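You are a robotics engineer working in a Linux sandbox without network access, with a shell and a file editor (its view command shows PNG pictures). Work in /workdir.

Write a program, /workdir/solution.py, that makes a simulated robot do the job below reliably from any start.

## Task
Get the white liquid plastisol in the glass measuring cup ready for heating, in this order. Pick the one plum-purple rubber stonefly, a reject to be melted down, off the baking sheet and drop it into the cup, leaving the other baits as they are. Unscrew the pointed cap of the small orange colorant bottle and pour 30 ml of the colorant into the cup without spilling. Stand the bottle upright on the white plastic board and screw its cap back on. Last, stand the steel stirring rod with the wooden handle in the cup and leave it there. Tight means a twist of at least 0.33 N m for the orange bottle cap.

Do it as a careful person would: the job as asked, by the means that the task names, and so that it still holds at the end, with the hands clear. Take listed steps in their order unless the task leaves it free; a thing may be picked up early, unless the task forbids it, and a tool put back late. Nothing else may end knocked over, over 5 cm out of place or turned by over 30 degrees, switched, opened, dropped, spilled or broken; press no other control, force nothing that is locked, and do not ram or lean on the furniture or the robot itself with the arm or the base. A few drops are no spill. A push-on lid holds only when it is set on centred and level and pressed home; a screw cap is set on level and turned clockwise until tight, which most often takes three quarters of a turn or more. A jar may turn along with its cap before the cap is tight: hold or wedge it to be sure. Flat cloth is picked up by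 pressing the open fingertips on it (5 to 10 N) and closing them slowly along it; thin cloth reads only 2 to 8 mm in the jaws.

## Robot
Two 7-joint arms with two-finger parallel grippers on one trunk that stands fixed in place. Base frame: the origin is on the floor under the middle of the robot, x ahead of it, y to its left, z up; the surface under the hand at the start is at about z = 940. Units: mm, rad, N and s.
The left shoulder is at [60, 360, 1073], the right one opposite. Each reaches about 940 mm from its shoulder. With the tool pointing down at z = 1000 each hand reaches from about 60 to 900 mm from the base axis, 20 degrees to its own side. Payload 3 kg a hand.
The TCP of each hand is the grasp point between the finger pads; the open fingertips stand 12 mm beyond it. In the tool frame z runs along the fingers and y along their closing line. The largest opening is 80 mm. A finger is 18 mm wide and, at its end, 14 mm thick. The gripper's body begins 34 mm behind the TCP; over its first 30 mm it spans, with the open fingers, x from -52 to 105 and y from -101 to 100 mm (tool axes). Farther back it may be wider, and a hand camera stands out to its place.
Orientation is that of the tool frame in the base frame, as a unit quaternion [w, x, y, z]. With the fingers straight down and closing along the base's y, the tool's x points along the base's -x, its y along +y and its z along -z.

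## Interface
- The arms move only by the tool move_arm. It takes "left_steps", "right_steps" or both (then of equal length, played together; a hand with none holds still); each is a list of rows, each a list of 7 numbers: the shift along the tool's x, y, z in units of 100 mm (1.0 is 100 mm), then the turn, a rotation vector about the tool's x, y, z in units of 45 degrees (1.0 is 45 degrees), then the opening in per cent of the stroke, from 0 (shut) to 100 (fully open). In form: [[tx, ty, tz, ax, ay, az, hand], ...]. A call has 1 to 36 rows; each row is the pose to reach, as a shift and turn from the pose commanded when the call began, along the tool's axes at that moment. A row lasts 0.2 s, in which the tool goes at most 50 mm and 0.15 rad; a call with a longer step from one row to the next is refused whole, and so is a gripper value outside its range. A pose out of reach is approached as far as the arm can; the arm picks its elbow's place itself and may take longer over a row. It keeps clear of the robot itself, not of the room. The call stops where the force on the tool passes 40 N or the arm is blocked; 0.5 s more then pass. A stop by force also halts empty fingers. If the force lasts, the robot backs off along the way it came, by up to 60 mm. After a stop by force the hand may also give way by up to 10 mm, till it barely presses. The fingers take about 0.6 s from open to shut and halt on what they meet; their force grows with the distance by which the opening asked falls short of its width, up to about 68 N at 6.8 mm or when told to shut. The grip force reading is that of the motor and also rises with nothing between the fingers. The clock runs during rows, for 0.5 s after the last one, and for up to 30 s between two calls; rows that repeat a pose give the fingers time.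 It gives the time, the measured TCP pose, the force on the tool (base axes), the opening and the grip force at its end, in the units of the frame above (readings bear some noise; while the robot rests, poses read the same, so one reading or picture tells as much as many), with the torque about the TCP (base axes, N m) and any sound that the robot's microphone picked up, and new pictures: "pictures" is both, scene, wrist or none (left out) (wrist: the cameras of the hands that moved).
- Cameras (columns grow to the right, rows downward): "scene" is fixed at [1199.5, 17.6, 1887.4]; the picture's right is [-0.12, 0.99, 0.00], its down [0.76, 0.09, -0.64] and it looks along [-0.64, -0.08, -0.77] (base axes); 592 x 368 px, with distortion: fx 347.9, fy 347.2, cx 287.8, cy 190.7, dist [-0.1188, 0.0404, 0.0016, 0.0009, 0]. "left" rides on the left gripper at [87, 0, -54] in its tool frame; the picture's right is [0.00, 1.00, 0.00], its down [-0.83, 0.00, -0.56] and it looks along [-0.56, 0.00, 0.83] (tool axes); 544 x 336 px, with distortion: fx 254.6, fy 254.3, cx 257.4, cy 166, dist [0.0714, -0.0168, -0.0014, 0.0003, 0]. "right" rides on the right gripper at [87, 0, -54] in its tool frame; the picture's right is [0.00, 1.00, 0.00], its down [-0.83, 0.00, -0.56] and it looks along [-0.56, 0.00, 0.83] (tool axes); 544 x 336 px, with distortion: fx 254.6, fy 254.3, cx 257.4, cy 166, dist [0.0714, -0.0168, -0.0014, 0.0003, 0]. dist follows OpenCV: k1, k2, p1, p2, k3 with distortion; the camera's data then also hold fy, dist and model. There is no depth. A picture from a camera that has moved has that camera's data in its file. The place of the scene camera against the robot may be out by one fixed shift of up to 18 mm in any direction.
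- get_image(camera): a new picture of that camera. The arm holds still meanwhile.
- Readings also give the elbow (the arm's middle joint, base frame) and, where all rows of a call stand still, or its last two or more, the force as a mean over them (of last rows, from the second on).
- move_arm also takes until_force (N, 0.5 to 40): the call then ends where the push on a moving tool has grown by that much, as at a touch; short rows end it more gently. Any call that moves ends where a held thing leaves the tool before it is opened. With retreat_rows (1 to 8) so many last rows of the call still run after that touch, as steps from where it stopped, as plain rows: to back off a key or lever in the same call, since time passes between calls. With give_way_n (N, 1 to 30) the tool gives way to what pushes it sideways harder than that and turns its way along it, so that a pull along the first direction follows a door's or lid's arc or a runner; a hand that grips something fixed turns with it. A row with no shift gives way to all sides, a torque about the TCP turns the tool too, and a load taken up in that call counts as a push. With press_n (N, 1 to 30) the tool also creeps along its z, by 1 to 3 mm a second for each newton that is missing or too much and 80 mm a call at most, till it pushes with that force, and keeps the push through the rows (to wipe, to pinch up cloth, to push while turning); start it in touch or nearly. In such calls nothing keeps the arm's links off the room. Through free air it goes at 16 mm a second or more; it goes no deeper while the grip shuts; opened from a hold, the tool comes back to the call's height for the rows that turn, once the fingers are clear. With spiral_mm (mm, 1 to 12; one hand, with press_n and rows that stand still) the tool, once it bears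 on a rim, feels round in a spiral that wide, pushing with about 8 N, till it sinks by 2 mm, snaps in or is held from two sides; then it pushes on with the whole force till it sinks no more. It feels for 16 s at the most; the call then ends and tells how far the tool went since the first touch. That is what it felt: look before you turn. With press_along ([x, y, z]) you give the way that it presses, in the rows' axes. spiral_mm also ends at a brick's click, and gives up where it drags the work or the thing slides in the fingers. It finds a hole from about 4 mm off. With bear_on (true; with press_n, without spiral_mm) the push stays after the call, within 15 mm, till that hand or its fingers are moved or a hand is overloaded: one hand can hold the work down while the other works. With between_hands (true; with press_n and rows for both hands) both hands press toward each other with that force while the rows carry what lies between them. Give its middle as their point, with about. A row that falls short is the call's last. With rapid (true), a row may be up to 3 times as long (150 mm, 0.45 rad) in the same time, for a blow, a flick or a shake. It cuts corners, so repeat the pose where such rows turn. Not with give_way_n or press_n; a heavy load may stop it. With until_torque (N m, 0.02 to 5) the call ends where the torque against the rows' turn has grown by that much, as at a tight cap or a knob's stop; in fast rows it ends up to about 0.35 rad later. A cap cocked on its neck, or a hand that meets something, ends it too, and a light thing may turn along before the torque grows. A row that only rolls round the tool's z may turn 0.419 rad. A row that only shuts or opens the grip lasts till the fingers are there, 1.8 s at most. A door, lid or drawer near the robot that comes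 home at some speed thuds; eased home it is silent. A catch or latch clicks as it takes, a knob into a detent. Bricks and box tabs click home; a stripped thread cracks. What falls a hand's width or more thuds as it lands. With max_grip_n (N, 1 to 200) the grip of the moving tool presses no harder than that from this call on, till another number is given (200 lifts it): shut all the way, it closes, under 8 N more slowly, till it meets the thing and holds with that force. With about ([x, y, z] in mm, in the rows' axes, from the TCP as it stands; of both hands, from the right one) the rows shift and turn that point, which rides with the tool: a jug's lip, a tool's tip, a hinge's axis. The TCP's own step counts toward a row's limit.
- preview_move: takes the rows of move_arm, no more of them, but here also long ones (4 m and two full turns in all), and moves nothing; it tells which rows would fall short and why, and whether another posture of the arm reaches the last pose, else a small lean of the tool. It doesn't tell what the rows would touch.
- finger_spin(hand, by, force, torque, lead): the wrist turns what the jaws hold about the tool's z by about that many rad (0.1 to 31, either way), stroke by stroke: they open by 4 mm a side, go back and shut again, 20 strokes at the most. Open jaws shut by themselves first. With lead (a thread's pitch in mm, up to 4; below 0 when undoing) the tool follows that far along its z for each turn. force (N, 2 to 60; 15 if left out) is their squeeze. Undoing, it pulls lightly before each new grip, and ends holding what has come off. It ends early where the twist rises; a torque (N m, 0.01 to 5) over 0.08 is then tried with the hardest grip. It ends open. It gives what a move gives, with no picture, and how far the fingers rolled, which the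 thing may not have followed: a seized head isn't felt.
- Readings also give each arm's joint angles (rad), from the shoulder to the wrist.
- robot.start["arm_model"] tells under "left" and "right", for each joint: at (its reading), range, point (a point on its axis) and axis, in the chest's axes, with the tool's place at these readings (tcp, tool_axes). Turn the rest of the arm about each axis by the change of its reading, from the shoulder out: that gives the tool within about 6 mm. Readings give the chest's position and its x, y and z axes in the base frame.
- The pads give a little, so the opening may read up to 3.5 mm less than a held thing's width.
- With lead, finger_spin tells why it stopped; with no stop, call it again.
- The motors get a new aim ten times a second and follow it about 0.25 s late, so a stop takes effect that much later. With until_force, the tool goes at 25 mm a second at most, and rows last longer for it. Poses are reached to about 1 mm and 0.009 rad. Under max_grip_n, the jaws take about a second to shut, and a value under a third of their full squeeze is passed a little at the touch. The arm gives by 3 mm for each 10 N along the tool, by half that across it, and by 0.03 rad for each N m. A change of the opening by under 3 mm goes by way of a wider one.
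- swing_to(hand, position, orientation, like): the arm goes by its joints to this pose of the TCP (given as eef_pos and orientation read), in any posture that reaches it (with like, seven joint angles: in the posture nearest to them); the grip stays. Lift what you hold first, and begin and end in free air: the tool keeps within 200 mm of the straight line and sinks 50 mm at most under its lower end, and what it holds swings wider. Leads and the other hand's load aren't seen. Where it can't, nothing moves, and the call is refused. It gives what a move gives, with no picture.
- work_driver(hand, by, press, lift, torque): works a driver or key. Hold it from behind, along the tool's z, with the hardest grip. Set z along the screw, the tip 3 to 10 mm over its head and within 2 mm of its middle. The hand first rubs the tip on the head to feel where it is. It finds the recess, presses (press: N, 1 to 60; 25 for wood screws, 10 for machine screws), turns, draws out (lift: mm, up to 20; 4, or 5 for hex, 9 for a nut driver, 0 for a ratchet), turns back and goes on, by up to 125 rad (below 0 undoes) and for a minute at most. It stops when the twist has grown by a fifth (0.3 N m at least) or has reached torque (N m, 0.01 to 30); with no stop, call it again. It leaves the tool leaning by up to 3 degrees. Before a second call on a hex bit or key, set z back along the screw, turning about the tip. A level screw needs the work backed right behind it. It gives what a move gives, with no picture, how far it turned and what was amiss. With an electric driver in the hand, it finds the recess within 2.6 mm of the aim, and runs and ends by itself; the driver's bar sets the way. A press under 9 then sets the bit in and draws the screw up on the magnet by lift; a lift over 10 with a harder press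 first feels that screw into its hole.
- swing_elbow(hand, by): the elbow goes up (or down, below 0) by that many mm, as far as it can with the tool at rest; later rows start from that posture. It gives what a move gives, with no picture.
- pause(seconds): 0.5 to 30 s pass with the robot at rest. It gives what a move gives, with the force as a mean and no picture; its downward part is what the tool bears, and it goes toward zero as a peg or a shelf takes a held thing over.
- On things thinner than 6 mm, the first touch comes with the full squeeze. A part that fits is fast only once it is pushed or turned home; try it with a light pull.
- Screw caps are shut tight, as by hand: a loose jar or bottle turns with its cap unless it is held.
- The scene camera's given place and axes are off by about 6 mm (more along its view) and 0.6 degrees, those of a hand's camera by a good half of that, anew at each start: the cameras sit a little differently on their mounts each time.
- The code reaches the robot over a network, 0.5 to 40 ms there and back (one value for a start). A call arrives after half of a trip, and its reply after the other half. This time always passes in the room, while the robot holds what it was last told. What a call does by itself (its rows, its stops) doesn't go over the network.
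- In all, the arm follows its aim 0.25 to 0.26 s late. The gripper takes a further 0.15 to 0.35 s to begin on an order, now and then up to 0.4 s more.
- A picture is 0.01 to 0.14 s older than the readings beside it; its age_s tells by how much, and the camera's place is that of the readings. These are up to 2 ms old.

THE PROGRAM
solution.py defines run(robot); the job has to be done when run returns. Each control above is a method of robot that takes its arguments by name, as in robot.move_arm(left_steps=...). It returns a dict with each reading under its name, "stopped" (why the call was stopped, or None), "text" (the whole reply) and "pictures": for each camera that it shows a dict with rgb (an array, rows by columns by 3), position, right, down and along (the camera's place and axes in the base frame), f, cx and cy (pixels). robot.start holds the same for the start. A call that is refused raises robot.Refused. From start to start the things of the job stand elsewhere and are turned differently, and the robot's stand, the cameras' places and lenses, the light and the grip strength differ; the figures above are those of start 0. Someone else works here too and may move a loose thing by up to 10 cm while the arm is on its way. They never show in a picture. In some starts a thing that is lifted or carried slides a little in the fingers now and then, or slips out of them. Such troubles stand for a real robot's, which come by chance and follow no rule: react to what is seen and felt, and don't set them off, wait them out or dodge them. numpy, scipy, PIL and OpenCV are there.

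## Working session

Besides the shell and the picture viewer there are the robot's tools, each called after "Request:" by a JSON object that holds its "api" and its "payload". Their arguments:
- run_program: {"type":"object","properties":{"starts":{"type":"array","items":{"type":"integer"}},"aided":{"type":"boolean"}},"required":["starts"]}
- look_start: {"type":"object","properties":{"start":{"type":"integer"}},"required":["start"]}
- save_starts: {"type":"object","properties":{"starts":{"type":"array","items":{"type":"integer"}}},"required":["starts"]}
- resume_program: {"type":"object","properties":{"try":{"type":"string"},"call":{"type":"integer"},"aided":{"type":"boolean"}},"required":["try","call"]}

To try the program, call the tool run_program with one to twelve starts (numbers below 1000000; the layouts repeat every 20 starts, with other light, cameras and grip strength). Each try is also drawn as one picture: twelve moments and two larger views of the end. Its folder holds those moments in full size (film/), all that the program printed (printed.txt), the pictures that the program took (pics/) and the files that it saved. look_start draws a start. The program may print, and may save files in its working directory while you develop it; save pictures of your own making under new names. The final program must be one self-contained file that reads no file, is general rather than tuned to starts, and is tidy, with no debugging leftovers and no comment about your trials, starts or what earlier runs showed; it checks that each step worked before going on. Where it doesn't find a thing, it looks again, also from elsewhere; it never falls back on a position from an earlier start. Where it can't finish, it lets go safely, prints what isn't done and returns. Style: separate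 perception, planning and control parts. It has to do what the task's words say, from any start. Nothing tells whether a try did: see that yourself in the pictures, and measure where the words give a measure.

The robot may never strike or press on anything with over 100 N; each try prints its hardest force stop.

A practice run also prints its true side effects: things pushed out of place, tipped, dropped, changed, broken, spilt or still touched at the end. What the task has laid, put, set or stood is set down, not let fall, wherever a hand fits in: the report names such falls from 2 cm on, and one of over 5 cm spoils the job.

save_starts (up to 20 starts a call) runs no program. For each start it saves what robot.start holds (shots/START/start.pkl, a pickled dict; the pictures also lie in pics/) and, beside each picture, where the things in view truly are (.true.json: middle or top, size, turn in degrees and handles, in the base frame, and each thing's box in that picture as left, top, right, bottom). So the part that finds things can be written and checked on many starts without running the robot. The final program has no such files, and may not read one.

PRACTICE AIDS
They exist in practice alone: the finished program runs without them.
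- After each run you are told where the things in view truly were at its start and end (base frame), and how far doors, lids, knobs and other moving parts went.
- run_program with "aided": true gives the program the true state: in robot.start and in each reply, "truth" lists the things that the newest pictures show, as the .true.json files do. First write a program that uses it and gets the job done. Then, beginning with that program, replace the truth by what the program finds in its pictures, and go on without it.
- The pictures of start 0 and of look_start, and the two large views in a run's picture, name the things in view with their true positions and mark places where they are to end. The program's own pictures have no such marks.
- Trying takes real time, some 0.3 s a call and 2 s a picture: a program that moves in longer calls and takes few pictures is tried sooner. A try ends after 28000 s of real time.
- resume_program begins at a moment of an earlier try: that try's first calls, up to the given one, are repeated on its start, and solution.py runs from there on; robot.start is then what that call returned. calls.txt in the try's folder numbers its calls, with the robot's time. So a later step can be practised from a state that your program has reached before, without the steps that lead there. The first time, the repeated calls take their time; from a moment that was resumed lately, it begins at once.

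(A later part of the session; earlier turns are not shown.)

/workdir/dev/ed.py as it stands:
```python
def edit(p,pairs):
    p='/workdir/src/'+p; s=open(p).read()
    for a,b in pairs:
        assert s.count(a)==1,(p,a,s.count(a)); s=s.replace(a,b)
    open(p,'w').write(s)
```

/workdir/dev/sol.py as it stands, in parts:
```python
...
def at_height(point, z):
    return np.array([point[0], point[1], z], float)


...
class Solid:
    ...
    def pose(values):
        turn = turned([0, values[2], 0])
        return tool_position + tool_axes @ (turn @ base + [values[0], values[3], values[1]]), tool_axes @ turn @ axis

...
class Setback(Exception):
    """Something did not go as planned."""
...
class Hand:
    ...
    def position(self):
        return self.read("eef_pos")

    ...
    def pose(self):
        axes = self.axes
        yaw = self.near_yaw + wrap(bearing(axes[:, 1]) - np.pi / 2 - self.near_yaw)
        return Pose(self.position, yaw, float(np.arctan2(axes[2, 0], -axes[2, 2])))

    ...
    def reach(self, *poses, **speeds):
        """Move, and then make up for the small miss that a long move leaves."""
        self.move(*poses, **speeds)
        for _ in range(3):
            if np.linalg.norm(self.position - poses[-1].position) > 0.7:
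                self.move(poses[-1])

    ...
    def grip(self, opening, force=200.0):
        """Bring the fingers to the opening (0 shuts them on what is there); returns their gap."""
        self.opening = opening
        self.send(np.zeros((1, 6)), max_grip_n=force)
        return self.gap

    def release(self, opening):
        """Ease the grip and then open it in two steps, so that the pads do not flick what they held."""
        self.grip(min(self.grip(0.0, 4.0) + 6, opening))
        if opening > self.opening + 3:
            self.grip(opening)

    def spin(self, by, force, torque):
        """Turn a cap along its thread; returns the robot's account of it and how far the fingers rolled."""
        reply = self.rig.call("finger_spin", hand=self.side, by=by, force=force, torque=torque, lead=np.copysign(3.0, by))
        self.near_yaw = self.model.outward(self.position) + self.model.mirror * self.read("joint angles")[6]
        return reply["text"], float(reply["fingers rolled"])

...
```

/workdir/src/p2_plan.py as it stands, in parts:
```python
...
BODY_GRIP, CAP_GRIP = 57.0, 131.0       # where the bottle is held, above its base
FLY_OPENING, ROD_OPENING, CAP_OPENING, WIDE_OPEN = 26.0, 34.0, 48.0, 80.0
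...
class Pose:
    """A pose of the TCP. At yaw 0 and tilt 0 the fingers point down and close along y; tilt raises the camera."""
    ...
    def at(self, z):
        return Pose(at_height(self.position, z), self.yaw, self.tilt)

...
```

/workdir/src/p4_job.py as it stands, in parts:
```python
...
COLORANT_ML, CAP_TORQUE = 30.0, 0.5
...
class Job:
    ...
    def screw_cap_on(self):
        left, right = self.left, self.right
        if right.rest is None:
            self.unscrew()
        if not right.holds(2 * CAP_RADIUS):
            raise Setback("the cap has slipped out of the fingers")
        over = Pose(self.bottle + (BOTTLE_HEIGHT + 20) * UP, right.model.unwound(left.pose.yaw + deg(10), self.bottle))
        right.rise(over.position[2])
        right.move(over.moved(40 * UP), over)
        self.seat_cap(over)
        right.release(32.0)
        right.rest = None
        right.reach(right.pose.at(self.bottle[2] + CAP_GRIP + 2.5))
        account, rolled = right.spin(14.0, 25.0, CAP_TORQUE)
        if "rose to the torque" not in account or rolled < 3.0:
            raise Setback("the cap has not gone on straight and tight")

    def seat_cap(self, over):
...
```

```bash
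cd /workdir && cat src/p2_plan.py
```

```text
# ========================================= Planning =========================================

TRAVEL_Z = TABLE_Z + 195.0      # a hand that points down clears all things from this height on
HANDOVER_Z = TABLE_Z + 195.0    # the height at which the left hand takes the bottle from the right
BALL_SLACK = 7.0        # the balls that cover an arm are generous and may overlap an obstacle by this much
BODY_GRIP, CAP_GRIP = 57.0, 131.0       # where the bottle is held, above its base
FLY_OPENING, ROD_OPENING, CAP_OPENING, WIDE_OPEN = 26.0, 34.0, 48.0, 80.0
READY_PITCH, STEEPEST_PITCH = 75.0, 107.0       # degrees from upright: nothing runs out of the bottle yet; it runs fully
POUR_PER_ROW, POUR_LAG = 2.93, 2.5      # ml that run in each row of steep tipping, and that a pour falls short of it


@dataclass
class Pose:
    """A pose of the TCP. At yaw 0 and tilt 0 the fingers point down and close along y; tilt raises the camera."""
    position: np.ndarray
    yaw: float
    tilt: float = 0.0

    @property
    def axes(self):
        return turned([0, 0, self.yaw]) @ np.diag([-1.0, 1.0, -1.0]) @ turned([0, self.tilt, 0])

    @classmethod
    def placing(cls, in_tool, point, yaw, tilt):
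        """The pose that brings a point which rides with the tool to the given point."""
        return cls(point - cls(point, yaw, tilt).axes @ in_tool, yaw, tilt)

    def point(self, in_tool):
        return self.position + np.asarray(in_tool, float) @ self.axes.T

    def moved(self, shift):
        return Pose(self.position + shift, self.yaw, self.tilt)

    def shifted(self, in_tool):
        return Pose(self.point(in_tool), self.yaw, self.tilt)

    def at(self, z):
        return Pose(at_height(self.position, z), self.yaw, self.tilt)

    def towards(self, other, share):
        return Pose(self.position + share * (other.position - self.position),
                    self.yaw + share * (other.yaw - self.yaw), self.tilt + share * (other.tilt - self.tilt))


def camera_pose(place, yaw, tilt):
    return Pose.placing(CAMERA_IN_TOOL, np.asarray(place, float), yaw, tilt)


class ArmModel:
    """Kinematics and rough shape of one arm."""

    def __init__(self, start, side):
        model, chest = start["arm_model"][side], np.array(start["chest position"], float)
        self.side, self.mirror = side, 1 if side == "left" else -1
        self.zero = np.array(model["at"], float)
        self.low, self.high = np.array(model["range"], float).T
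        self.points, self.tcp = np.array(model["point"]) + chest, np.array(model["tcp"]) + chest
        self.directions = np.array(model["axis"]) / np.linalg.norm(model["axis"], axis=1, keepdims=True)
        self.tool_axes = np.array(model["tool_axes"], float).T

    def outward(self, point):
        """The bearing of a point from the shoulder."""
        return bearing(point - self.points[0])

    def unwound(self, yaw, point):
        """The same yaw, by whole turns nearest to the middle of the wrist's range."""
        middle = self.outward(point) + self.mirror * (self.low[6] + self.high[6]) / 2
        return middle + wrap(yaw - middle)

    def chain(self, joints):
        """TCP, tool axes, and a point and the direction of each joint's axis."""
        turn, shift, points, directions = np.eye(3), np.zeros(3), [], []
        for point, direction, angle in zip(self.points, self.directions, joints - self.zero):
            points.append(turn @ point + shift)
            directions.append(turn @ direction)
            step = cv2.Rodrigues(directions[-1] * angle)[0]
            turn, shift = step @ turn, step @ (shift - points[-1]) + points[-1]
        return turn @ self.tcp + shift, turn @ self.tool_axes, np.array(points), np.array(directions)

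    def solve(self, pose, joints=None, margin=0.08):
        """Joint angles for the pose, near the given ones or else with the elbow up; None if out of reach."""
        if joints is None:
            outward = self.outward(pose.position)
            joints = [-self.mirror * outward, 0.3, 0.0, 1.6, 0.0, 1.4, self.mirror * (pose.yaw - outward)]
        joints, axes = np.clip(joints, self.low + margin, self.high - margin), pose.axes
        for _ in range(40):
            tcp, tool_axes, points, directions = self.chain(joints)
            error = np.r_[(pose.position - tcp) / 300, cv2.Rodrigues(axes @ tool_axes.T)[0].ravel()]
            if np.abs(error).max() < 1e-3:
                return joints
            jacobian = np.vstack([np.cross(directions, tcp - points).T / 300, directions.T])
            step = jacobian.T @ np.linalg.solve(jacobian @ jacobian.T + 1e-3 * np.eye(6), error)
            joints = np.clip(joints + step * min(1.0, 0.4 / np.abs(step).max()), self.low + margin, self.high - margin)
        return None

    def reaches(self, poses, joints=None):
        """Whether the arm can pass through the poses one after the other."""
        for pose in poses:
            joints = self.solve(pose, joints)
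            if joints is None:
                return False
        return True

    def link_balls(self, joints):
        """Balls (x, y, z, radius) that cover wrist and forearm."""
        _, _, points, directions = self.chain(joints)
        wrist, side, back = points[4], -self.mirror * directions[5], self.mirror * directions[4]
        balls = [((wrist + points[6]) / 2, 50), (points[3], 75)]
        balls += [(wrist + out * side + length * back, radius) for out, length, radius in (
            (0, 0, 56), (80, 0, 56), (88, 55, 40), (80, 110, 36), (45, 165, 48), (0, 215, 58), (0, 270, 58), (0, 330, 60))]
        return np.array([[*centre, radius] for centre, radius in balls])


def hand_balls(pose, gap):
    """Balls (x, y, z, radius) that cover fingers, gripper body, camera and last link."""
    finger = (7, 4, 9), (9, -8, 11), (14, -22, 13)
    balls = [(0, side * (gap / 2 + y), z, radius) for side in (-1, 1) for y, z, radius in finger]
    balls += [(x, y, z, 16) for x in (-13, 13) for y in np.linspace(-86, 86, 11) for z in (-50, -68, -86)]
    balls += [(-33, 0, -54, 22), (87, 0, -58, 24), (55, 0, -75, 14), (0, -62, -122, 28), (0, 70, -112, 24)]
    balls += [(0, 0, z, 44) for z in (-135, -170, -205, -245)]
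    balls = np.array(balls, float)
    return np.c_[pose.point(balls[:, :3]), balls[:, 3]]


def post(point, radius, height):
    """An obstacle: an upright cylinder on the table."""
    return [point[0], point[1], radius, TABLE_Z + height]


def cup_posts(axis, handle):
    return [post(axis + distance * heading(handle), radius, CUP_HEIGHT)
            for distance, radius in ((0, 56), (-42, 24), (62, 10), (75, 10), (88, 10))]


def clearance(balls, posts):
    posts = np.array(posts, float).reshape(-1, 1, 4)
    beside = np.linalg.norm(balls[:, :2] - posts[..., :2], axis=2) - posts[..., 2]
    above = balls[:, 2] - posts[..., 3]
    gaps = np.hypot(np.maximum(beside, 0), np.maximum(above, 0)) + np.minimum(np.maximum(beside, above), 0)
    return float(np.min(gaps - balls[:, 3], initial=np.inf))


def ball_gap(balls, others):
    return float(np.min(np.linalg.norm(balls[:, None, :3] - others[:, :3], axis=2) - balls[:, 3:] - others[:, 3]))


def fingertips(pose, gap):
    return pose.point([[0, side * (gap / 2 + 7), 12] for side in (-1, 1)])


def plan_look_down(model, place, yaw):
    """Yaw and tilt, near the given yaw, with which the camera looks down from the place and the arm is not stretched."""
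    def cost(way):
        joints = model.solve(camera_pose(place, *way))
        return np.inf if joints is None else abs(way[0] - yaw) - 6 * min(joints[3], 1.1) - 4 * way[1]

    yaws = model.outward(place) + model.mirror * deg(np.arange(-150, 91, 30))
    return min(product(yaws, deg([25, 10])), key=cost)


def plan_fly_grip(model, fly, posts):
    """The pose for gripping the fly across its body that stays clearest of the obstacles, or None."""
    options = []
    for flip, skew, tilt in product((0, np.pi), deg([0, -10, 10, -20, 20, -32, 32]), deg([0, 15, -15])):
        pose = Pose(at_height(fly.point, TABLE_Z + 17), model.unwound(fly.yaw + flip + skew, fly.point), tilt)
        room = clearance(hand_balls(pose, FLY_OPENING), posts)
        twist = abs(pose.yaw - model.outward(fly.point))
        options.append((min(room, 10) - 14 * abs(skew) - 20 * abs(tilt) - 0.5 * twist, room, pose))
    for _, room, pose in sorted(options, key=lambda option: -option[0]):
        if room > 0 and model.reaches([pose.at(TRAVEL_Z), pose]):
            return pose
    return None


@dataclass
class Stand:
    """Where on the board the bottle is stood: the left hand's level pose and its joint angles."""
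    pose: Pose
    joints: np.ndarray

    @property
    def hand_side(self):
        """+1 or -1: the side to which the wrist is flipped, which it keeps while it holds the bottle."""
        return np.sign(self.joints[4])


def board_directions(left, board):
    """Along the board toward the left shoulder, and across it toward the baking sheet."""
    toward = heading(board.yaw) * np.sign(heading(board.yaw) @ (left.points[0] - board.point))
    return toward, np.cross(toward, UP)


def stand_room(left, pose, joints, board, posts):
    """How far the left arm stays from the obstacles, the board and the sheet's rim when it holds the bottle there."""
    hand, links = hand_balls(pose, WIDE_OPEN), left.link_balls(joints)
    low = np.vstack([hand[(hand[:, :3] - pose.position) @ pose.axes[:, 2] < -100], links])
    beside = np.maximum(BOARD_WIDTH / 2 + 5 - (low[:, :3] - board.point) @ board_directions(left, board)[1], 0)
    to_rim = np.hypot(beside, low[:, 2] - TABLE_Z - SHEET_RIM) - low[:, 3] - 3
    to_board = links[:, 2] - links[:, 3] - board.point[2]
    return min(clearance(np.vstack([hand, links]), posts), to_rim.min(), to_board.min())


def plan_stand(left, right, board, posts, hand_sides):
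    """Where and how the left hand holds the bottle on the board, clear of all else and in the right's reach; or None."""
    toward, inward = board_directions(left, board)
    options, swings = [], deg(np.arange(10, 61, 5))
    for hand_side, along, across, swing in product(hand_sides, (100, 85, 58, 30), (-68, -35, 0, 35), swings):
        spot = board.point + along * toward + across * inward
        outward = left.outward(spot)
        pose = Pose(spot + BODY_GRIP * UP, outward + hand_side * (np.pi - swing), np.pi / 2)
        if clearance(hand_balls(pose, WIDE_OPEN), posts) < 0:
            continue
        joints = left.solve(pose, [-outward, 0.9, 0.0, 1.1, 2.4 * hand_side, 0.6, 0.5 * hand_side], 0.15)
        if joints is None or joints[3] < 0.75:
            continue
        room = stand_room(left, pose, joints, board, posts)
        worth = min(room, 35) + 25 * min(joints[3], 1.2) + 3 * hand_side - 0.08 * abs(across) - 0.3 * max(along - 85, 0)
        if room > -BALL_SLACK:
            options.append((worth + 3 * min(room - 5, 0), Stand(pose, joints)))
    for _, stand in sorted(options, key=lambda option: -option[0]):
        over = at_height(stand.pose.position, HANDOVER_Z + CAP_GRIP - BODY_GRIP + 35)
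        if right.reaches([Pose(over, right.unwound(stand.pose.yaw, over))]):
            return stand
    return None


def plan_level_wait(left, hand_side):
    """A pose high over the table, and its joint angles, in which the left hand is already level."""
    place = np.array([640.0, 150.0, TABLE_Z + 330])
    pose = Pose(place, left.outward(place) + hand_side * deg(145), np.pi / 2)
    return pose, left.solve(pose, [-left.outward(place), 0.4, 0.0, 1.6, 2.4 * hand_side, 0.6, 0.5 * hand_side])


def pour_pose(cup, yaw, pitch, base, axis):
    """The pose that has the held bottle (base, axis in tool axes) tipped by pitch, its lip over the cup's middle."""
    tilt = np.pi / 2 - pitch + np.arctan2(axis[2], axis[0])
    lip = base + MOUTH_HEIGHT * axis + MOUTH_RADIUS * np.cross(axis, [0, 1, 0])
    pose = Pose.placing(lip, cup, yaw, tilt)
    lowest = min(pose.point(base + height * axis)[2] for height in (0, 100)) - BOTTLE_RADIUS * np.sin(pitch)
    return pose.moved((TABLE_Z + CUP_HEIGHT + 20 - lowest) * UP)


def plan_tipping(volume):
    """The bottle's pitch in degrees, row by row, that pours so many ml. Tipped steeply, it runs at an even rate."""
    start, rate = 92.5, 7.0
    middle = (volume + POUR_LAG) / POUR_PER_ROW / 2 + (start - READY_PITCH) / rate
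    rows = np.arange(1, np.ceil(2 * middle) + 2)
    return np.clip(READY_PITCH + rate * (middle - np.abs(rows - middle)), READY_PITCH, STEEPEST_PITCH)


def swept_balls(model, poses, joints, gap):
    """Balls that cover the arm and its hand in each of the poses."""
    balls = [model.link_balls(joints)]
    for pose in poses:
        solved = model.solve(pose, joints)
        balls += [hand_balls(pose, gap), model.link_balls(joints if solved is None else solved)]
    return np.vstack(balls)


def plan_gauge(right, cup, handle, posts, left_balls):
    """A pose in which the right camera sees the liquid from the side while the left hand pours, or None."""
    best, most = None, -np.inf
    for side, distance in product(deg(np.arange(-130, 21, 10)), (200, 230)):
        place = cup + distance * heading(side) + (LIQUID_HEIGHT + 75) * UP
        pose = camera_pose(place, right.unwound(side + np.pi, place), deg(-35))
        joints = right.solve(pose)
        if joints is None or joints[3] > 2.55 or joints[5] < 0.6:
            continue
        balls = np.vstack([hand_balls(pose, 24), hand_balls(pose.moved(100 * UP), 24), right.link_balls(joints)])
        room = min(clearance(balls, posts), ball_gap(balls, left_balls) - 15)
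        worth = min(room, 20) + 30 * min(abs(wrap(side - handle)), deg(50)) - 0.2 * distance - 3 * abs(side - deg(-60))
        if room > 5 and worth > most:
            best, most = pose, worth
    return best


def rod_path(cup, yaw, rod, grip):
    """Poses of the hand that has gripped the rod: high over the cup, just over it, deep in it, and leaning near the rim."""
    tip = (at_height(rod.point + ROD_STEEL * heading(rod.yaw), TABLE_Z + 4) - grip.position) @ grip.axes
    butt = (at_height(rod.point - ROD_HANDLE * heading(rod.yaw), TABLE_Z + ROD_AXIS_HEIGHT) - grip.position) @ grip.axes
    upright = np.pi / 2 + np.arctan2(butt[2] - tip[2], butt[0] - tip[0])
    stages = (0, CUP_HEIGHT + 45, 25), (0, CUP_HEIGHT + 10, 15), (8, CUP_FLOOR + 36, 17), (20, CUP_FLOOR + 12, 29)
    return [Pose.placing(tip, cup + offset * heading(yaw) + height * UP, yaw, upright - deg(lean))
            for offset, height, lean in stages]


def plan_rod_entry(model, cup, handle, rod, grip):
    """The path on which the gripped rod goes into the cup, or None."""
    for swing in deg([95, 80, 104, 60, 45, -80]):
        yaw = model.outward(cup) + model.mirror * swing
        path = rod_path(cup, yaw, rod, grip)
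        if abs(wrap(yaw - handle)) > deg(24) and model.reaches([Pose(path[0].position, yaw)] + path):
            return path
    return None


def rod_grip(model, rod, ahead, flip=0.0, tilt=0.0):
    """The pose for gripping the lying rod so far ahead of the joint of handle and steel."""
    point = at_height(rod.point + ahead * heading(rod.yaw), TABLE_Z + 15)
    return Pose(point, model.unwound(rod.yaw + flip, point), tilt)


def rod_room(grip, posts):
    return min(clearance(hand_balls(grip.moved(lift * UP), ROD_OPENING), posts) for lift in (0, 25, 50, 75))


def clearest_rod_grip(model, rod, ways, posts, free_table):
    """Of the ways (cost, ahead, flip, tilt) to grip the rod, the best with room for the hand; or None."""
    options = []
    for cost, *way in ways:
        grip = rod_grip(model, rod, *way)
        room, for_fingers = rod_room(grip, posts), free_table(fingertips(grip, ROD_OPENING)).min()
        if room >= 0:
            options.append((cost - min(room, 15) - 0.5 * min(for_fingers, 12), grip, way))
    for _, grip, way in sorted(options, key=lambda option: option[0]):
        if model.reaches([grip.at(TRAVEL_Z), grip]):
            return way
    return None


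HANDLE_WAYS = [(0.15 * abs(back - 42) + 10 * abs(tilt - deg(8)), -back, 0.0, -tilt)
               for back, tilt in product((42, 32, 52, 60, 22), deg([8, 0, 15, 22]))]
STEEL_WAYS = [(0.02 * abs(ahead - 60) + 0.1 * flip, ahead, flip, 0.0)
              for ahead, flip in product(range(20, 136, 15), (0.0, np.pi))]


def plan_rod_place(model, rod, way, posts, free_table):
    """Where the rod, gripped in that way, can be laid so that its handle is free; or None."""
    def room(pose):
        return min(clearance(hand_balls(pose, ROD_OPENING), posts), free_table(fingertips(pose, ROD_OPENING)).min() - 5)

    options, grip, joints = [], rod_grip(model, rod, *way), level_grid(rod.point, 420.0, 20.0).reshape(-1, 3)
    for yaw in deg(np.arange(-180, 180, 20)):
        line = np.arange(-ROD_HANDLE, ROD_STEEL + 1, 10.0)[:, None] * heading(yaw)
        margins = free_table(joints[:, None] + line).min(axis=1)
        for joint, margin in zip(joints[margins > 12], margins[margins > 12]):
            laid = Lying(joint, yaw)
            grips = rod_grip(model, laid, *way), rod_grip(model, laid, -42)
            least = min(margin, *map(room, grips))
            if least > 5:
                cost = 3 * abs(grips[0].yaw - grip.yaw) + 0.02 * apart(joint, rod.point) - min(least, 30)
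                options.append((cost, laid, grips))
    for _, laid, grips in sorted(options, key=lambda option: option[0])[:40]:
        if all(model.reaches([pose.at(TRAVEL_Z), pose]) for pose in grips):
            return laid
    return None
```

```bash
cd /workdir && cat src/p1_see.py
```

```text
# ======================================== Perception ========================================

class View:
    """A picture of a hand camera with its geometry and its colour measures."""

    def __init__(self, picture, finger_gap, mount_error):
        u, _, v = np.linalg.svd(np.column_stack([picture["right"], picture["down"], picture["along"]]))
        self.given_place = np.array(picture["position"], float), u @ v
        self.correct(mount_error)
        self.matrix = np.array([[picture["f"], 0, picture["cx"]], [0, picture["fy"], picture["cy"]], [0, 0, 1.0]])
        self.distortion = np.array(picture["dist"], float)
        rgb = cv2.GaussianBlur(np.asarray(picture["rgb"], np.float32), (0, 0), 0.6)
        self.rgb = rgb / self._colour_cast(rgb)
        self.fingers = self._finger_mask(finger_gap)
        red, green, blue = np.moveaxis(self.rgb, 2, 0)
        top = self.rgb.max(axis=2)
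        self.light = np.log(self.rgb.mean(axis=2) + 8)
        self.white = np.log(self.rgb.min(axis=2) + 8)
        self.saturation = (top - self.rgb.min(axis=2)) / (top + 6)
        self.redness = (red - green) / (red + 6)
        self.blueness = (blue - green) / (top + 6)
        self.yellowness = (2 * green - red - blue) / (top + 6)

    def correct(self, mount_error):
        """Allow for the shift and turn of the camera on its mount, both in the camera's axes."""
        origin, axes = self.given_place
        self.origin, self.axes = origin + axes @ mount_error[:3], axes @ turned(mount_error[3:])

    @staticmethod
    def _colour_cast(rgb):
        top, low = rgb.max(axis=2), rgb.min(axis=2)
        grey = rgb[(low > 0.72 * top) & (top > 40) & (top < 245)]
        if len(grey) < 2000:
            return np.ones(3, np.float32)
        return np.median(grey / grey.mean(axis=1, keepdims=True), axis=0)

    def _finger_mask(self, gap):
        mask = np.zeros(self.rgb.shape[:2], np.uint8)
        for side in (-1, 1):
            sections = [[(x, side * (gap / 2 + y), z) for x in (-13, 13) for y in span]
                        for z, span in ((14, (-4, 19)), (-12, (-4, 21)), (-30, (0, 30)), (-45, (4, 32)))]
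            for near, far in zip(sections, sections[1:]):
                corners = self._pixels((np.array(near + far) - CAMERA_IN_TOOL) @ CAMERA_AXES_IN_TOOL)
                cv2.fillConvexPoly(mask, cv2.convexHull(corners.astype(np.int32)), 1)
        return mask.astype(bool)

    def _pixels(self, local):
        depth = np.maximum(local[..., 2], 1e-3)
        x, y = local[..., 0] / depth, local[..., 1] / depth
        k1, k2, p1, p2 = self.distortion[:4]
        r2 = np.minimum(x * x + y * y, 2.5)
        gain = 1 + k1 * r2 + k2 * r2 * r2
        xd = x * gain + 2 * p1 * x * y + p2 * (r2 + 2 * x * x)
        yd = y * gain + 2 * p2 * x * y + p1 * (r2 + 2 * y * y)
        pixels = np.stack([xd, yd], axis=-1) * np.diag(self.matrix)[:2] + self.matrix[:2, 2]
        return np.where((x * x + y * y < 6)[..., None], pixels, -1000.0)

    def project(self, points):
        return self._pixels((np.asarray(points, float) - self.origin) @ self.axes)

    def rays(self, pixels):
        flat = cv2.undistortPoints(np.asarray(pixels, float).reshape(-1, 1, 2), self.matrix, self.distortion)
        rays = np.c_[flat.reshape(-1, 2), np.ones(len(flat))] @ self.axes.T
        return rays / np.linalg.norm(rays, axis=1, keepdims=True)

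    def on_level(self, pixels, z):
        rays = self.rays(pixels)
        return self.origin + rays * ((z - self.origin[2]) / np.minimum(rays[:, 2:], -1e-3))

    def sample(self, measure, points):
        """The measure at a 2-D array of points in space; NaN where they are not seen."""
        pixels = self.project(points).astype(np.float32)
        image = np.where(self.fingers, np.nan, measure).astype(np.float32)
        return cv2.remap(image, pixels[..., 0], pixels[..., 1], cv2.INTER_LINEAR,
                         borderMode=cv2.BORDER_CONSTANT, borderValue=np.nan)

    def middle(self, z):
        """The point on the level z that the camera looks at."""
        return self.on_level([self.matrix[:2, 2]], z)[0]


def find_mount_error(views):
    """How a camera sits on its mount, from features that several of its views share; None if they are too few."""
    sift, features = cv2.SIFT_create(contrastThreshold=0.008, enable_precise_upscale=True), []
    for view in views:
        grey = np.clip(view.rgb.mean(axis=2), 0, 255).astype(np.uint8)
        features.append(sift.detectAndCompute(grey, (~view.fingers).astype(np.uint8)))
    pairs = []
    for (a, (points_a, looks_a)), (b, (points_b, looks_b)) in combinations(zip(views, features), 2):
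        matches = [best for best, second in cv2.BFMatcher().knnMatch(looks_a, looks_b, k=2)
                   if best.distance < 0.8 * second.distance]
        if matches:
            pairs.append((a, np.array([points_a[m.queryIdx].pt for m in matches]),
                          b, np.array([points_b[m.trainIdx].pt for m in matches])))

    def meet(error):
        """For each match: by how much its rays miss each other (about pixels), their meeting's height, their angle."""
        for view in views:
            view.correct(error)
        found = []
        for a, pixels_a, b, pixels_b in pairs:
            ray_a, ray_b, base = a.rays(pixels_a), b.rays(pixels_b), b.origin - a.origin
            normal = np.cross(ray_a, ray_b)
            sine = np.linalg.norm(normal, axis=1) + 1e-9
            distance = np.sum(np.cross(base, ray_b) * normal, axis=1) / sine ** 2
            found.append([normal @ base / sine / np.maximum(distance, 150) * a.matrix[0, 0],
                          a.origin[2] + distance * ray_a[:, 2] - TABLE_Z, sine])
        return np.concatenate(found, axis=1)

    error = np.zeros(6)
    wood = np.concatenate([a.saturation[tuple(pixels.astype(int).T[::-1])] > 0.3 for a, pixels, _, _ in pairs])
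    for miss_limit, height_limit, softness in ((20.0, 0.0, 3.0), (4.0, 8.0, 1.0), (2.0, 5.0, 0.6), (1.5, 4.0, 0.4)):
        miss, height, sine = meet(error)
        kept = (np.abs(miss) < miss_limit) & (np.abs(height) < 1000) & (sine > 0.08)
        levels = np.arange(-50.0, 50.0)
        table = levels[np.exp(-((height[kept & wood] - levels[:, None]) / 4) ** 2).sum(axis=1).argmax()]
        on_table = kept & wood & (np.abs(height - table) < height_limit)

        def residuals(values):
            miss, height, sine = meet(values)
            return np.r_[miss[kept], 0.6 * (height * sine)[on_table], 0.3 * values / ([4.0] * 3 + [0.007] * 3)]

        error = least_squares(residuals, error, loss="cauchy", f_scale=softness, x_scale=[1] * 3 + [0.003] * 3).x
    meet(error)
    return error if kept.sum() >= 40 and on_table.sum() >= 10 else None


def level_grid(centre, reach, step, yaw=0.0):
    """A square of points round centre; the second index runs along yaw."""
    ticks = np.arange(-round(reach / step), round(reach / step) + 1) * step
    return centre + ticks[None, :, None] * heading(yaw) + ticks[:, None, None] * heading(yaw + np.pi / 2)


def evidence(contrast, full):
    """A contrast as a number from 0 (none, or not seen) to 1 (full)."""
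    return np.clip(np.nan_to_num(contrast) / full, 0, 1)


def ring_score(view, measure, centre, reach, step, radii, contrast):
    """For each point of the grid, the mean over the circle of contrast(measure at each of radii)."""
    margin, size = int(max(radii) / step) + 2, 2 * round(reach / step) + 1
    plan = view.sample(measure, level_grid(centre, (size // 2 + margin) * step, step))
    angles = np.linspace(0, 2 * np.pi, 60, endpoint=False)
    total = np.zeros((size, size))
    for angle in angles:
        corners = [np.round(margin + radius / step * heading(angle)).astype(int) for radius in radii]
        total += contrast(*[plan[j:j + size, i:i + size] for i, j, _ in corners])
    return total / len(angles)


def best_on_grid(score, centre, reach):
    """Coarse-to-fine search for the greatest score(centre, reach, step): (point, its score)."""
    for step in (2.0, 0.5):
        scores = ndimage.gaussian_filter(score(centre, reach, step), 1.0 / step)
        index = np.unravel_index(scores.argmax(), scores.shape)
        centre, reach = level_grid(centre, reach, step)[index], 5.0
    return centre, float(scores[index])


def find_cup(view, near=None, reach=400.0):
    """The cup's axis by its dark rim and its pale liquid: (point on the table, score up to 2)."""
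    def score(centre, half, step):
        rim = ring_score(view, view.light, at_height(centre, TABLE_Z + CUP_HEIGHT), half, step,
                         CUP_RIM_RADIUS + np.array([-6, 0, 5]),
                         lambda inner, ring, outer: evidence(np.minimum(inner, outer) - ring, 0.4))
        liquid = ring_score(view, view.white, at_height(centre, TABLE_Z + LIQUID_HEIGHT), half, step,
                            LIQUID_RADIUS + np.array([-6, 6]), lambda inner, outer: evidence(inner - outer, 0.5))
        return rim + liquid

    return best_on_grid(score, at_height(view.middle(TABLE_Z) if near is None else near, TABLE_Z), reach)


def clear_cup(view, *where):
    """The cup's axis if the view shows it clearly, else None."""
    axis, quality = find_cup(view, *where)
    return axis if quality > 0.9 else None


def shows_cup_at(view, axis):
    """Whether a close view shows the cup where it is thought to be."""
    seen, quality = find_cup(view, axis, 130.0)
    return quality > 0.55 and apart(seen, axis) < 10


def find_cup_handle(view, axis):
    """The bearing of the cup's handle, which lies opposite the spout, in a view from above."""
    rim = at_height(axis, TABLE_Z + CUP_HEIGHT)
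    angles = deg(np.arange(0, 360, 2.0))

    def light(offsets, radii, drop=0.0):
        around = angles[:, None] + offsets
        return view.sample(view.light, rim + np.stack(
            [radii * np.cos(around), radii * np.sin(around), np.full(around.shape, -drop)], axis=-1))

    def dark_line(offsets, radii, width):
        sides = np.minimum(light(offsets, radii - width), light(offsets, radii + width))
        return evidence(sides - light(offsets, radii), 0.3).mean(axis=1)

    lip = deg(np.arange(-14, 15, 2.0))
    lip_radii = 64.5 - 7.5 * (np.abs(lip) / deg(14)) ** 1.4
    spout = np.max([dark_line(lip + np.pi, lip_radii + shift, 2.0) for shift in (-1, 0, 1)], axis=0)
    spout -= dark_line(lip + np.pi, np.full(len(lip), CUP_RIM_RADIUS), 5.5)
    radii = np.arange(60.0, 92.0, 2.0)
    strips = np.array([light(offset / radii, radii, 10.0) for offset in np.arange(-6.0, 6.1, 1.5)])
    handle = evidence(np.abs(np.diff(strips, axis=0)), 0.2).mean(axis=(0, 2))
    return float(angles[ndimage.gaussian_filter1d(spout + handle, 1.5, mode="wrap").argmax()])


def find_level(view, cup):
    """The height of the liquid's near edge at many places along the cup's wall, in a view from the side."""
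    heights = np.arange(20, 65, 0.1)
    sides = np.array([heading(bearing(view.origin - cup) + angle) for angle in deg(np.arange(-50, 51, 2))])
    radii = LIQUID_RADIUS + CUP_TAPER * (heights - LIQUID_HEIGHT)
    green = view.sample(view.rgb[..., 1], cup + heights[:, None] * UP + radii[:, None] * sides[:, None])
    slope = np.clip(np.nan_to_num(ndimage.gaussian_filter1d(green, 6, axis=1, order=1)), 0, None)
    near_edge = np.abs(heights - heights[slope.mean(axis=0).argmax()]) < 2.5
    return heights[(slope * near_edge).argmax(axis=1)]


def added_volume(before, after):
    """The ml between two levels, or None.

    A scale mark on the liquid's edge seems to lift it, so the lowest rise that many places share counts.
    """
    rises = np.sort(after - before)
    shared = rises[5:-5][(rises[10:] - rises[:-10] < 0.45) & (rises[5:-5] > 2.5)]
    return float(rises[np.abs(rises - shared[0] - 0.1) < 0.55].mean() * ML_PER_MM) if len(shared) else None


def find_tub(view):
    """The axis of the bait tub by the white ring of its lid, or None."""
    def score(centre, half, step):
        return ring_score(view, view.white, centre, half, step, (40, 52, 63),
                          lambda inner, ring, outer: evidence(ring - np.maximum(inner, outer), 0.3))

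    axis, quality = best_on_grid(score, view.middle(TABLE_Z + TUB_HEIGHT), 300.0)
    return at_height(axis, TABLE_Z) if quality > 0.45 else None


@dataclass
class Lying:
    """A thing that lies flat: a point of it and the direction in which it points."""
    point: np.ndarray
    yaw: float


def find_board(view):
    """The middle and the long direction of the white board, or None if it is not wholly in view."""
    step = 2.0
    grid = level_grid(view.middle(TABLE_Z + BOARD_HEIGHT), 450.0, step)
    white = view.sample(view.white, grid)
    bright = (white > np.nanpercentile(white, 96) - 0.35) & (view.sample(view.saturation, grid) < 0.2)
    labels, count = ndimage.label(ndimage.binary_opening(bright, iterations=3))
    for label in range(1, count + 1):
        points = grid[labels == label][:, :2].astype(np.float32)
        centre, sides, angle = cv2.minAreaRect(points)
        if abs(min(sides) - BOARD_WIDTH) < 20 and 260 < max(sides) < 420 and len(points) * step ** 2 > 50000:
            return Lying(at_height(points.mean(axis=0), TABLE_Z + BOARD_HEIGHT),
                         deg(angle + (90 if sides[1] > sides[0] else 0)))
    return None


def plum_pixels(view):
    return (view.redness > 0.3) & (view.blueness > 0.03) & (view.rgb[..., 0] > 1.15 * view.rgb[..., 2])


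def shows_fly_in_fingers(view):
    """Whether there is a plum patch between the pads, at the foot of the picture."""
    column, row = view.matrix[:2, 2].astype(int)
    return plum_pixels(view)[row + 60:, column - 30:column + 30].sum() > 120


def find_fly(view, cup):
    """The thick part and the direction of the plum stonefly, or None. The cup's red print is left out."""
    plum = plum_pixels(view) & ~view.fingers
    outline = view.project([cup + 62 * heading(a) + z * UP for a in np.arange(0, 6.3, 0.3) for z in (0, CUP_HEIGHT)])
    outline = outline[outline[:, 0] > -1000]
    if len(outline) > 2:
        plum &= cv2.fillConvexPoly(np.zeros(plum.shape, np.uint8), cv2.convexHull(outline.astype(np.int32)), 1) == 0
    labels, count = ndimage.label(ndimage.binary_dilation(plum, iterations=2))
    best, most = None, 0.0
    for label in range(1, count + 1):
        pixels = np.argwhere(plum & (labels == label))[:, ::-1]
        if len(pixels) < 10:
            continue
        points = view.on_level(pixels, TABLE_Z + FLY_HEIGHT)
        centre = points.mean(axis=0)
        spreads, directions = np.linalg.eigh(np.cov(points[:, :2].T))
        area = len(pixels) * (np.linalg.norm(centre - view.origin) / view.matrix[0, 0]) ** 2
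        strength = area * view.blueness[pixels[:, 1], pixels[:, 0]].mean()
        if 3.5 < np.sqrt(spreads[1]) < 18 and 40 < area < 600 and strength > most:
            best, most = Lying(centre, bearing(directions[:, 1])), strength
    return best


def find_clutter(view, fly):
    """Points of other small things that lie round the fly."""
    grid = level_grid(fly.point, 60.0, 1.0, fly.yaw)
    light = view.sample(view.light, grid)
    seen = np.isfinite(light)
    light = np.where(seen, light, np.nanmedian(light))
    odd = np.abs(light - ndimage.median_filter(light, 21)) > 0.25
    odd = ndimage.binary_opening(odd & ndimage.binary_erosion(seen, iterations=4))
    odd[60 - 11:60 + 12, 60 - 30:60 + 31] = False
    return grid[odd][::4]


def find_free_table(view):
    """A function that tells for points how far the bare wood of the table reaches round them."""
    step, centre = 4.0, view.middle(TABLE_Z)
    grid = level_grid(centre, 400.0, step)
    redness = view.sample(view.redness, grid)
    wood = (view.sample(view.saturation, grid) > 0.22) & (redness > 0.07) & (redness < 0.42)
    reach = ndimage.distance_transform_edt(np.pad(ndimage.binary_closing(wood), 1))[1:-1, 1:-1] * step
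    return lambda points: ndimage.map_coordinates(reach, [(points[..., k] - grid[0, 0, k]) / step for k in (1, 0)], order=1)


def find_rod(view):
    """The rod by its yellowish handle and its grey steel: their joint and the steel's direction, or None."""
    greyness, yellowness = -np.where(view.saturation < 0.62, view.saturation, 0.0), handle_colour(view)

    def search(centre, half, step, yaws):
        def bar(image, width, full, start, end):
            """How well a bright bar of that width runs from start to end (mm ahead of each point)."""
            core = ndimage.uniform_filter1d(np.nan_to_num(image, nan=-1.0), 2 * round(width / 4 / step) + 1, axis=0)
            sides = np.fmax(*[np.roll(image, side * round((width / 2 + 5) / step), axis=0) for side in (-1, 1)])
            along = ndimage.uniform_filter1d(evidence(core - sides, full), round((end - start) / step), axis=1)
            return np.roll(along, -round((start + end) / 2 / step), axis=1)

        best, margin = (None, -np.inf), round(ROD_STEEL / step)
        for yaw in yaws:
            grid = level_grid(centre, half + ROD_STEEL, step, yaw)
            steel = bar(view.sample(greyness, grid), 11, 0.25, 0, ROD_STEEL)
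            handle = bar(view.sample(yellowness, grid + 4 * UP), 18, 0.08, -ROD_HANDLE, 0)
            score, grid = (array[margin:-margin, margin:-margin] for array in (np.sqrt(np.abs(steel * handle)), grid))
            index = np.unravel_index(ndimage.gaussian_filter(score, 1.0).argmax(), score.shape)
            if score[index] > best[1]:
                best = Lying(grid[index], float(yaw)), float(score[index])
        return best

    rod, _ = search(view.middle(TABLE_Z + ROD_AXIS_HEIGHT), 300.0, 3.0, deg(np.arange(-180, 180, 5)))
    rod, quality = search(rod.point, 12.0, 1.0, rod.yaw + deg(np.arange(-4, 4.1, 0.5)))
    return rod if quality > 0.62 else None


def handle_colour(view):
    """Yellowness where the colour could be that of the rod's wooden handle, else 0."""
    return np.where((view.redness > -0.12) & (view.saturation > 0.08) & (view.saturation < 0.62), view.yellowness, 0.0)


def standing_rod_score(view, cup):
    """How well a view from above shows the rod's handle leaning out over the cup's rim, up to 1."""
    yellowness, best = handle_colour(view), 0.0
    lengths = np.linspace(ROD_STEEL + 6, ROD_STEEL + ROD_HANDLE - 6, 20)
    for side, lean, shift in product(deg(np.arange(0, 360, 3)), deg([30, 35, 40]), (-16, -8, 0, 8, 16)):
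        across, axis = heading(side + np.pi / 2), np.sin(lean) * heading(side) + np.cos(lean) * UP
        rest = cup + (CUP_RIM_RADIUS - 6) * heading(side) + shift * across + CUP_HEIGHT * UP
        line = rest + (lengths - (CUP_HEIGHT - CUP_FLOOR) / np.cos(lean))[:, None] * axis
        left, core, right = view.sample(yellowness, line + np.array([-16, 0, 16])[:, None, None] * across)
        best = max(best, evidence(core - np.fmax(left, right), 0.08).mean())
    return float(best)


class Solid:
    """A solid of revolution, given by (radius, height) corners, that can be fitted to its outline in a picture."""
    STEP, MARGIN = 0.25, 30.0

    def __init__(self, corners):
        self.corners = np.array(corners, float)
        self.low, self.high = self.corners[0, 1], self.corners[-1, 1]
        mirrored = np.vstack([self.corners, self.corners[::-1] * [-1, 1]]).astype(np.float32)
        radii = np.arange(0, self.corners[:, 0].max() + self.MARGIN, self.STEP)
        heights = np.arange(self.low - self.MARGIN, self.high + self.MARGIN, self.STEP)
        self.distances = np.array([[-cv2.pointPolygonTest(mirrored, (r, h), True) for h in heights] for r in radii])

    def miss(self, origin, rays, base, axis):
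        """How far each ray passes outside the solid (below 0: how deep inside)."""
        start = origin - base
        rise = rays @ axis
        nearest = (rise * (start @ axis) - rays @ start) / np.maximum(1 - rise ** 2, 0.02)
        along = nearest[:, None] + np.linspace(-14, 14, 57) / np.sqrt(np.maximum(1 - rise ** 2, 0.02))[:, None]
        points = start + along[..., None] * rays[:, None]
        heights = points @ axis
        radii = np.linalg.norm(points - heights[..., None] * axis, axis=2)
        cells = [radii / self.STEP, (heights - self.low + self.MARGIN) / self.STEP]
        return ndimage.map_coordinates(self.distances, cells, order=1, mode="nearest").min(axis=1)

    def outline(self, view, base, axis):
        """Pixels of the outline that the solid has in the view, and their outward normals."""
        across = np.linalg.svd(axis[None])[2][1:]
        circle = np.array([heading(a)[:2] for a in np.linspace(0, 2 * np.pi, 48)]) @ across
        rings = view.project(base + self.corners[:, 1, None, None] * axis + self.corners[:, 0, None, None] * circle)
        mask = np.zeros(2 * np.array(view.light.shape), np.uint8)
        for pair in zip(rings, rings[1:]):
            points = np.vstack(pair)
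            points = points[points[:, 0] > -1000]
            if len(points) > 2:
                cv2.fillConvexPoly(mask, cv2.convexHull(np.round(2 * points).astype(np.int32)), 1)
        contours = cv2.findContours(mask, cv2.RETR_EXTERNAL, cv2.CHAIN_APPROX_NONE)[0]
        if not contours:
            return np.zeros((0, 2)), np.zeros((0, 2))
        pixels = ndimage.gaussian_filter1d(max(contours, key=len)[:, 0] / 2.0, 3, axis=0, mode="wrap")
        normals = (np.roll(pixels, -2, axis=0) - np.roll(pixels, 2, axis=0)) @ [[0, 1], [-1, 0]]
        inside = ((pixels > 3) & (pixels < np.array(view.light.shape[::-1]) - 4)).all(axis=1)
        return pixels[inside][::4], (normals / (np.linalg.norm(normals, axis=1, keepdims=True) + 1e-9))[inside][::4]

    def fit(self, view, pose, spread, searches=(14, 6, 3)):
        """Fit the values of pose(values) -> (base, axis), expected within about spread of 0.

        Returns the base, the axis and the share of the outline that agrees with the picture.
        """
        values, share = np.zeros(len(spread)), 0.0
        for search in searches:
            pixels, normals = self.outline(view, *pose(values))
            rays = edge_rays(view, pixels, normals, search)
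            if len(rays) < 15:
                return *pose(values), 0.0
            scale = view.matrix[0, 0] / np.linalg.norm(pose(values)[0] + self.high * 0.8 * pose(values)[1] - view.origin)
            fit = least_squares(lambda v: np.r_[scale * self.miss(view.origin, rays, *pose(v)), 0.5 * v / spread],
                                values, loss="cauchy", f_scale=search / 6, x_scale=spread, max_nfev=15)
            values, share = fit.x, np.sum(np.abs(fit.fun[:len(rays)]) < 1.2) / len(pixels)
        return *pose(values), share


def bottle_colour(view):
    """How much each pixel looks like the bottle's orange or its label's green, from 0 to 1."""
    orange = evidence(view.redness - 0.3, 0.22) * evidence(view.saturation - 0.45, 0.2)
    green = evidence(0.08 - view.redness, 0.15) * evidence(view.saturation - 0.3, 0.2)
    return np.maximum(orange, green)


def edge_rays(view, pixels, normals, search):
    """Rays through the places, within search pixels along the normals, where the bottle's colour ends."""
    offsets = np.arange(-search - 2, search + 2.01, 0.25)
    lines = (pixels[:, None] + offsets[:, None] * normals[:, None]).astype(np.float32)
    if not len(lines):
        return np.zeros((0, 3))

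    def slope(image):
        values = cv2.remap(image.astype(np.float32), lines[..., 0], lines[..., 1], cv2.INTER_LINEAR,
                           borderMode=cv2.BORDER_REPLICATE)
        return ndimage.gaussian_filter1d(values, 3, axis=1, order=1)

    fall = -slope(bottle_colour(view))
    near_fall = np.abs(offsets - offsets[fall.argmax(axis=1), None]) <= 1.5
    edges = lines[np.arange(len(lines)), (np.linalg.norm(slope(view.rgb), axis=2) * near_fall).argmax(axis=1)]
    edges = edges[fall.max(axis=1) > 0.03]
    return view.rays(edges) if len(edges) else np.zeros((0, 3))


CLOSED_BOTTLE = Solid(BODY_OUTLINE + [(MOUTH_RADIUS, 118)] + CAP_OUTLINE)
OPEN_BOTTLE = Solid(BODY_OUTLINE + NECK_OUTLINE)


def find_bottle(view, near=None, reach=350.0):
    """The base of the capped bottle where it stands upright, at the height of near or on the table; or None."""
    colour = bottle_colour(view)

    def score(centre, half, step):
        slices = []
        for z, radius in ((8, 20), (25, 20), (100, 18), (108, 12), (125, 11), (140, 3), (152, 2)):
            plan = np.nan_to_num(view.sample(colour, level_grid(centre + z * UP, half, step)), nan=0.4)
            slices.append(ndimage.uniform_filter(plan, max(1, round(1.7 * radius / step))))
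        return np.mean(slices, axis=0)

    guess, quality = best_on_grid(score, view.middle(TABLE_Z) if near is None else near, reach)
    base, _, share = CLOSED_BOTTLE.fit(view, lambda v: (guess + [v[0], v[1], 0], UP), [10.0, 10.0], (6, 3))
    return base if quality > 0.65 and share > 0.3 else None


def find_in_fingers(view, tool_position, tool_axes, base, axis):
    """The pose (base, axis, share) of the held bottle in the tool's axes, near the given one.

    Between the pads it can slide along them and turn about their closing line.
    """
    def pose(values):
        turn = turned([0, values[2], 0])
        return tool_position + tool_axes @ (turn @ base + [values[0], values[3], values[1]]), tool_axes @ turn @ axis

    found_base, found_axis, share = max((OPEN_BOTTLE.fit(view, pose, [8.0, 8.0, 0.1, 3.0], searches)
                                         for searches in ((14, 6, 3, 3), (30, 14, 6, 3))), key=lambda fit: fit[2])
    return (found_base - tool_position) @ tool_axes, found_axis @ tool_axes, share


def find_standing_bottle(view, near):
    """The base of the open bottle where it stands upright close before the camera, or None."""
    base, _, share = max((OPEN_BOTTLE.fit(view, lambda v: (near + v, UP), [6.0, 6.0, 3.0], searches)
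                          for searches in ((12, 6, 3), (36, 18, 6, 3))), key=lambda fit: fit[2])
    return base if share > 0.35 else None
```

```bash
cd /workdir && python3 - <<'EOF'
import sys
sys.path.insert(0,'dev')
from ed import edit
edit('p4_job.py',[("""        right.release(32.0)
        right.rest = None
        right.reach(right.pose.at(self.bottle[2] + CAP_GRIP + 2.5))
        account, rolled = right.spin(14.0, 25.0, CAP_TORQUE)
        if "rose to the torque" not in account or rolled < 3.0:
            raise Setback("the cap has not gone on straight and tight")
""","""        right.release(TURNING_OPENING)
        right.rest = None
        self.tighten_cap(Pose(at_height((right.position + self.bottle) / 2, self.bottle[2] + CAP_GRIP + 2.5), over.yaw))

    def tighten_cap(self, on_cap):
        \"\"\"Turn the seated cap till it is tight; a cap that is tight within half a turn is cocked on its neck.\"\"\"
        hand, total, tight = self.right, 0.0, False
        hand.reach(on_cap.at(hand.position[2]), on_cap, speed=60.0)
        for _ in range(3):
            account, rolled = hand.spin(14.0, 25.0, CAP_TORQUE)
            total, tight = total + rolled, "rose to the torque" in account
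            if tight and total >= 3.0:
                return
            hand.grip(TURNING_OPENING)
            hand.reach(on_cap.at(hand.position[2]), on_cap, speed=60.0)
            if tight:
                break
        raise Setback("the cap has not gone on straight and tight")
""")])
edit('p2_plan.py',[("FLY_OPENING, ROD_OPENING, CAP_OPENING, WIDE_OPEN = 26.0, 34.0, 48.0, 80.0","FLY_OPENING, TURNING_OPENING, ROD_OPENING, CAP_OPENING, WIDE_OPEN = 26.0, 32.0, 34.0, 48.0, 80.0")])
EOF
ls dev runs; cat dev/m9.py | head -80; ls runs/025* | head -40
```

```text
dev:
__pycache__
build.py
clean_v25.py
conf.py
data.py
ed.py
foot.py
k1.py
k10.py
k11.py
k12.py
k13.py
k14.py
k15.py
k16.py
k2.py
k3.py
k4.py
k5.py
k6.py
k7.py
k8.py
k9.py
lg.py
lib0.py
m1.py
m10.py
m2.py
m3.py
m4.py
m5.py
m6.py
m7.py
m8.py
m9.py
mc.py
mc2.py
mont.py
names.py
o.png
r1.py
r10.py
r11.py
r2.py
r3.py
r4.py
r5.py
r6.py
r7.py
r8.py
r9.py
roddata.py
sol.py
t1.py
t2.py
t3.py
vis0.py

runs:
002_start0
003_start0
004_start0
005_start0
006_start0
007_start0
008_start21
008_start23
008_start25
008_start28
008_start31
008_start33
009_start0
010_start0
011_start22
011_start24
011_start26
011_start27
011_start32
011_start33
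012_start0
013_start0
014_start0
015_start101
015_start102
015_start103
015_start104
015_start105
015_start106
015_start108
015_start110
015_start111
015_start112
015_start118
015_start119
016_start118
017_start118
018_start103
018_start104
018_start106
018_start107
018_start109
018_start111
018_start112
018_start113
018_start114
018_start115
018_start116
018_start117
019_start103
020_start103
021_start104
021_start106
021_start107
021_start109
021_start110
021_start111
021_start112
021_start113
021_start114
021_start115
021_start116
021_start117
022_start112
022_start113
022_start114
023_start120
023_start123
023_start124
024_start141
024_start142
024_start143
024_start145
024_start146
024_start147
024_start148
024_start151
024_start152
024_start154
024_start158
024_start159
025_start200
025_start203
025_start204
025_start205
025_start207
025_start209
025_start210
025_start213
025_start215
025_start216
025_start217
025_start219
026_start200
027_start200
import sys; sys.path.insert(0,'/workdir/dev')
import sol,numpy as np,time
from sol import *
from data import *
np.set_printoptions(precision=1,suppress=True)
ims=[]
for run in sys.argv[1:]:
    M=mounts(run); P=[p for p in pics(run) if p[4]=='stand_rod']
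    d=pickle.load(open(f'/workdir/runs/{run}/state_stand_rod.pkl','rb'))[0]
    log=open(f'/workdir/runs/{run}/log.txt').read().split('\n')
    k=[i for i,l in enumerate(log) if 'plan_rod_place' in l][0]; n=int(log[k][1:].split()[0])
    way=eval(log[k-1].split('clearest_rod_grip')[1].replace('np.float64',''))
    i=[j for j,p in enumerate(P) if p[1]==n][0]
    v=View(load(P[i-1][0]),P[i-1][3],M['left']); rod=find_rod(View(load(P[i][0]),P[i][3],M['left']))
    st=pickle.load(open(f'/workdir/shots/{int(run[9:])%20}/start.pkl','rb')); L=ArmModel(st,'left')
    posts=cup_posts(d['cup'],d['cup_handle'])+[post(d['tub'],57,65),post(d['bottle'],22,172)]
    t=time.time(); ft=find_free_table(v); laid=plan_rod_place(L,rod,way,posts,ft); print(run,way,log[k][-70:],laid,time.time()-t)
    im=np.ascontiguousarray(np.clip(v.rgb,0,255).astype(np.uint8))
    if laid:
        a,b=v.project([laid.point-72*heading(laid.yaw),laid.point+150*heading(laid.yaw)]).astype(int); cv2.line(im,tuple(a),tuple(b),(0,0,255),2)
        for g in (rod_grip(L,laid,*way),rod_grip(L,laid,-42)):
            for q in v.project(fingertips(g,34)).astype(int): cv2.circle(im,tuple(q),5,(255,0,255),1)
            print(ft(fingertips(g,34)))
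    ims.append(im)
tile(ims,3,'/tmp/a.png')
runs/025_start200:
calls.txt
film
film.png
pics
printed.txt
solution.py

runs/025_start203:
calls.txt
film
film.png
pics
printed.txt
solution.py

runs/025_start204:
calls.txt
film
film.png
pics
printed.txt
solution.py

runs/025_start205:
calls.txt
film
film.png
pics
printed.txt
solution.py

runs/025_start207:
calls.txt
film
film.png
pics
printed.txt
solution.py
```

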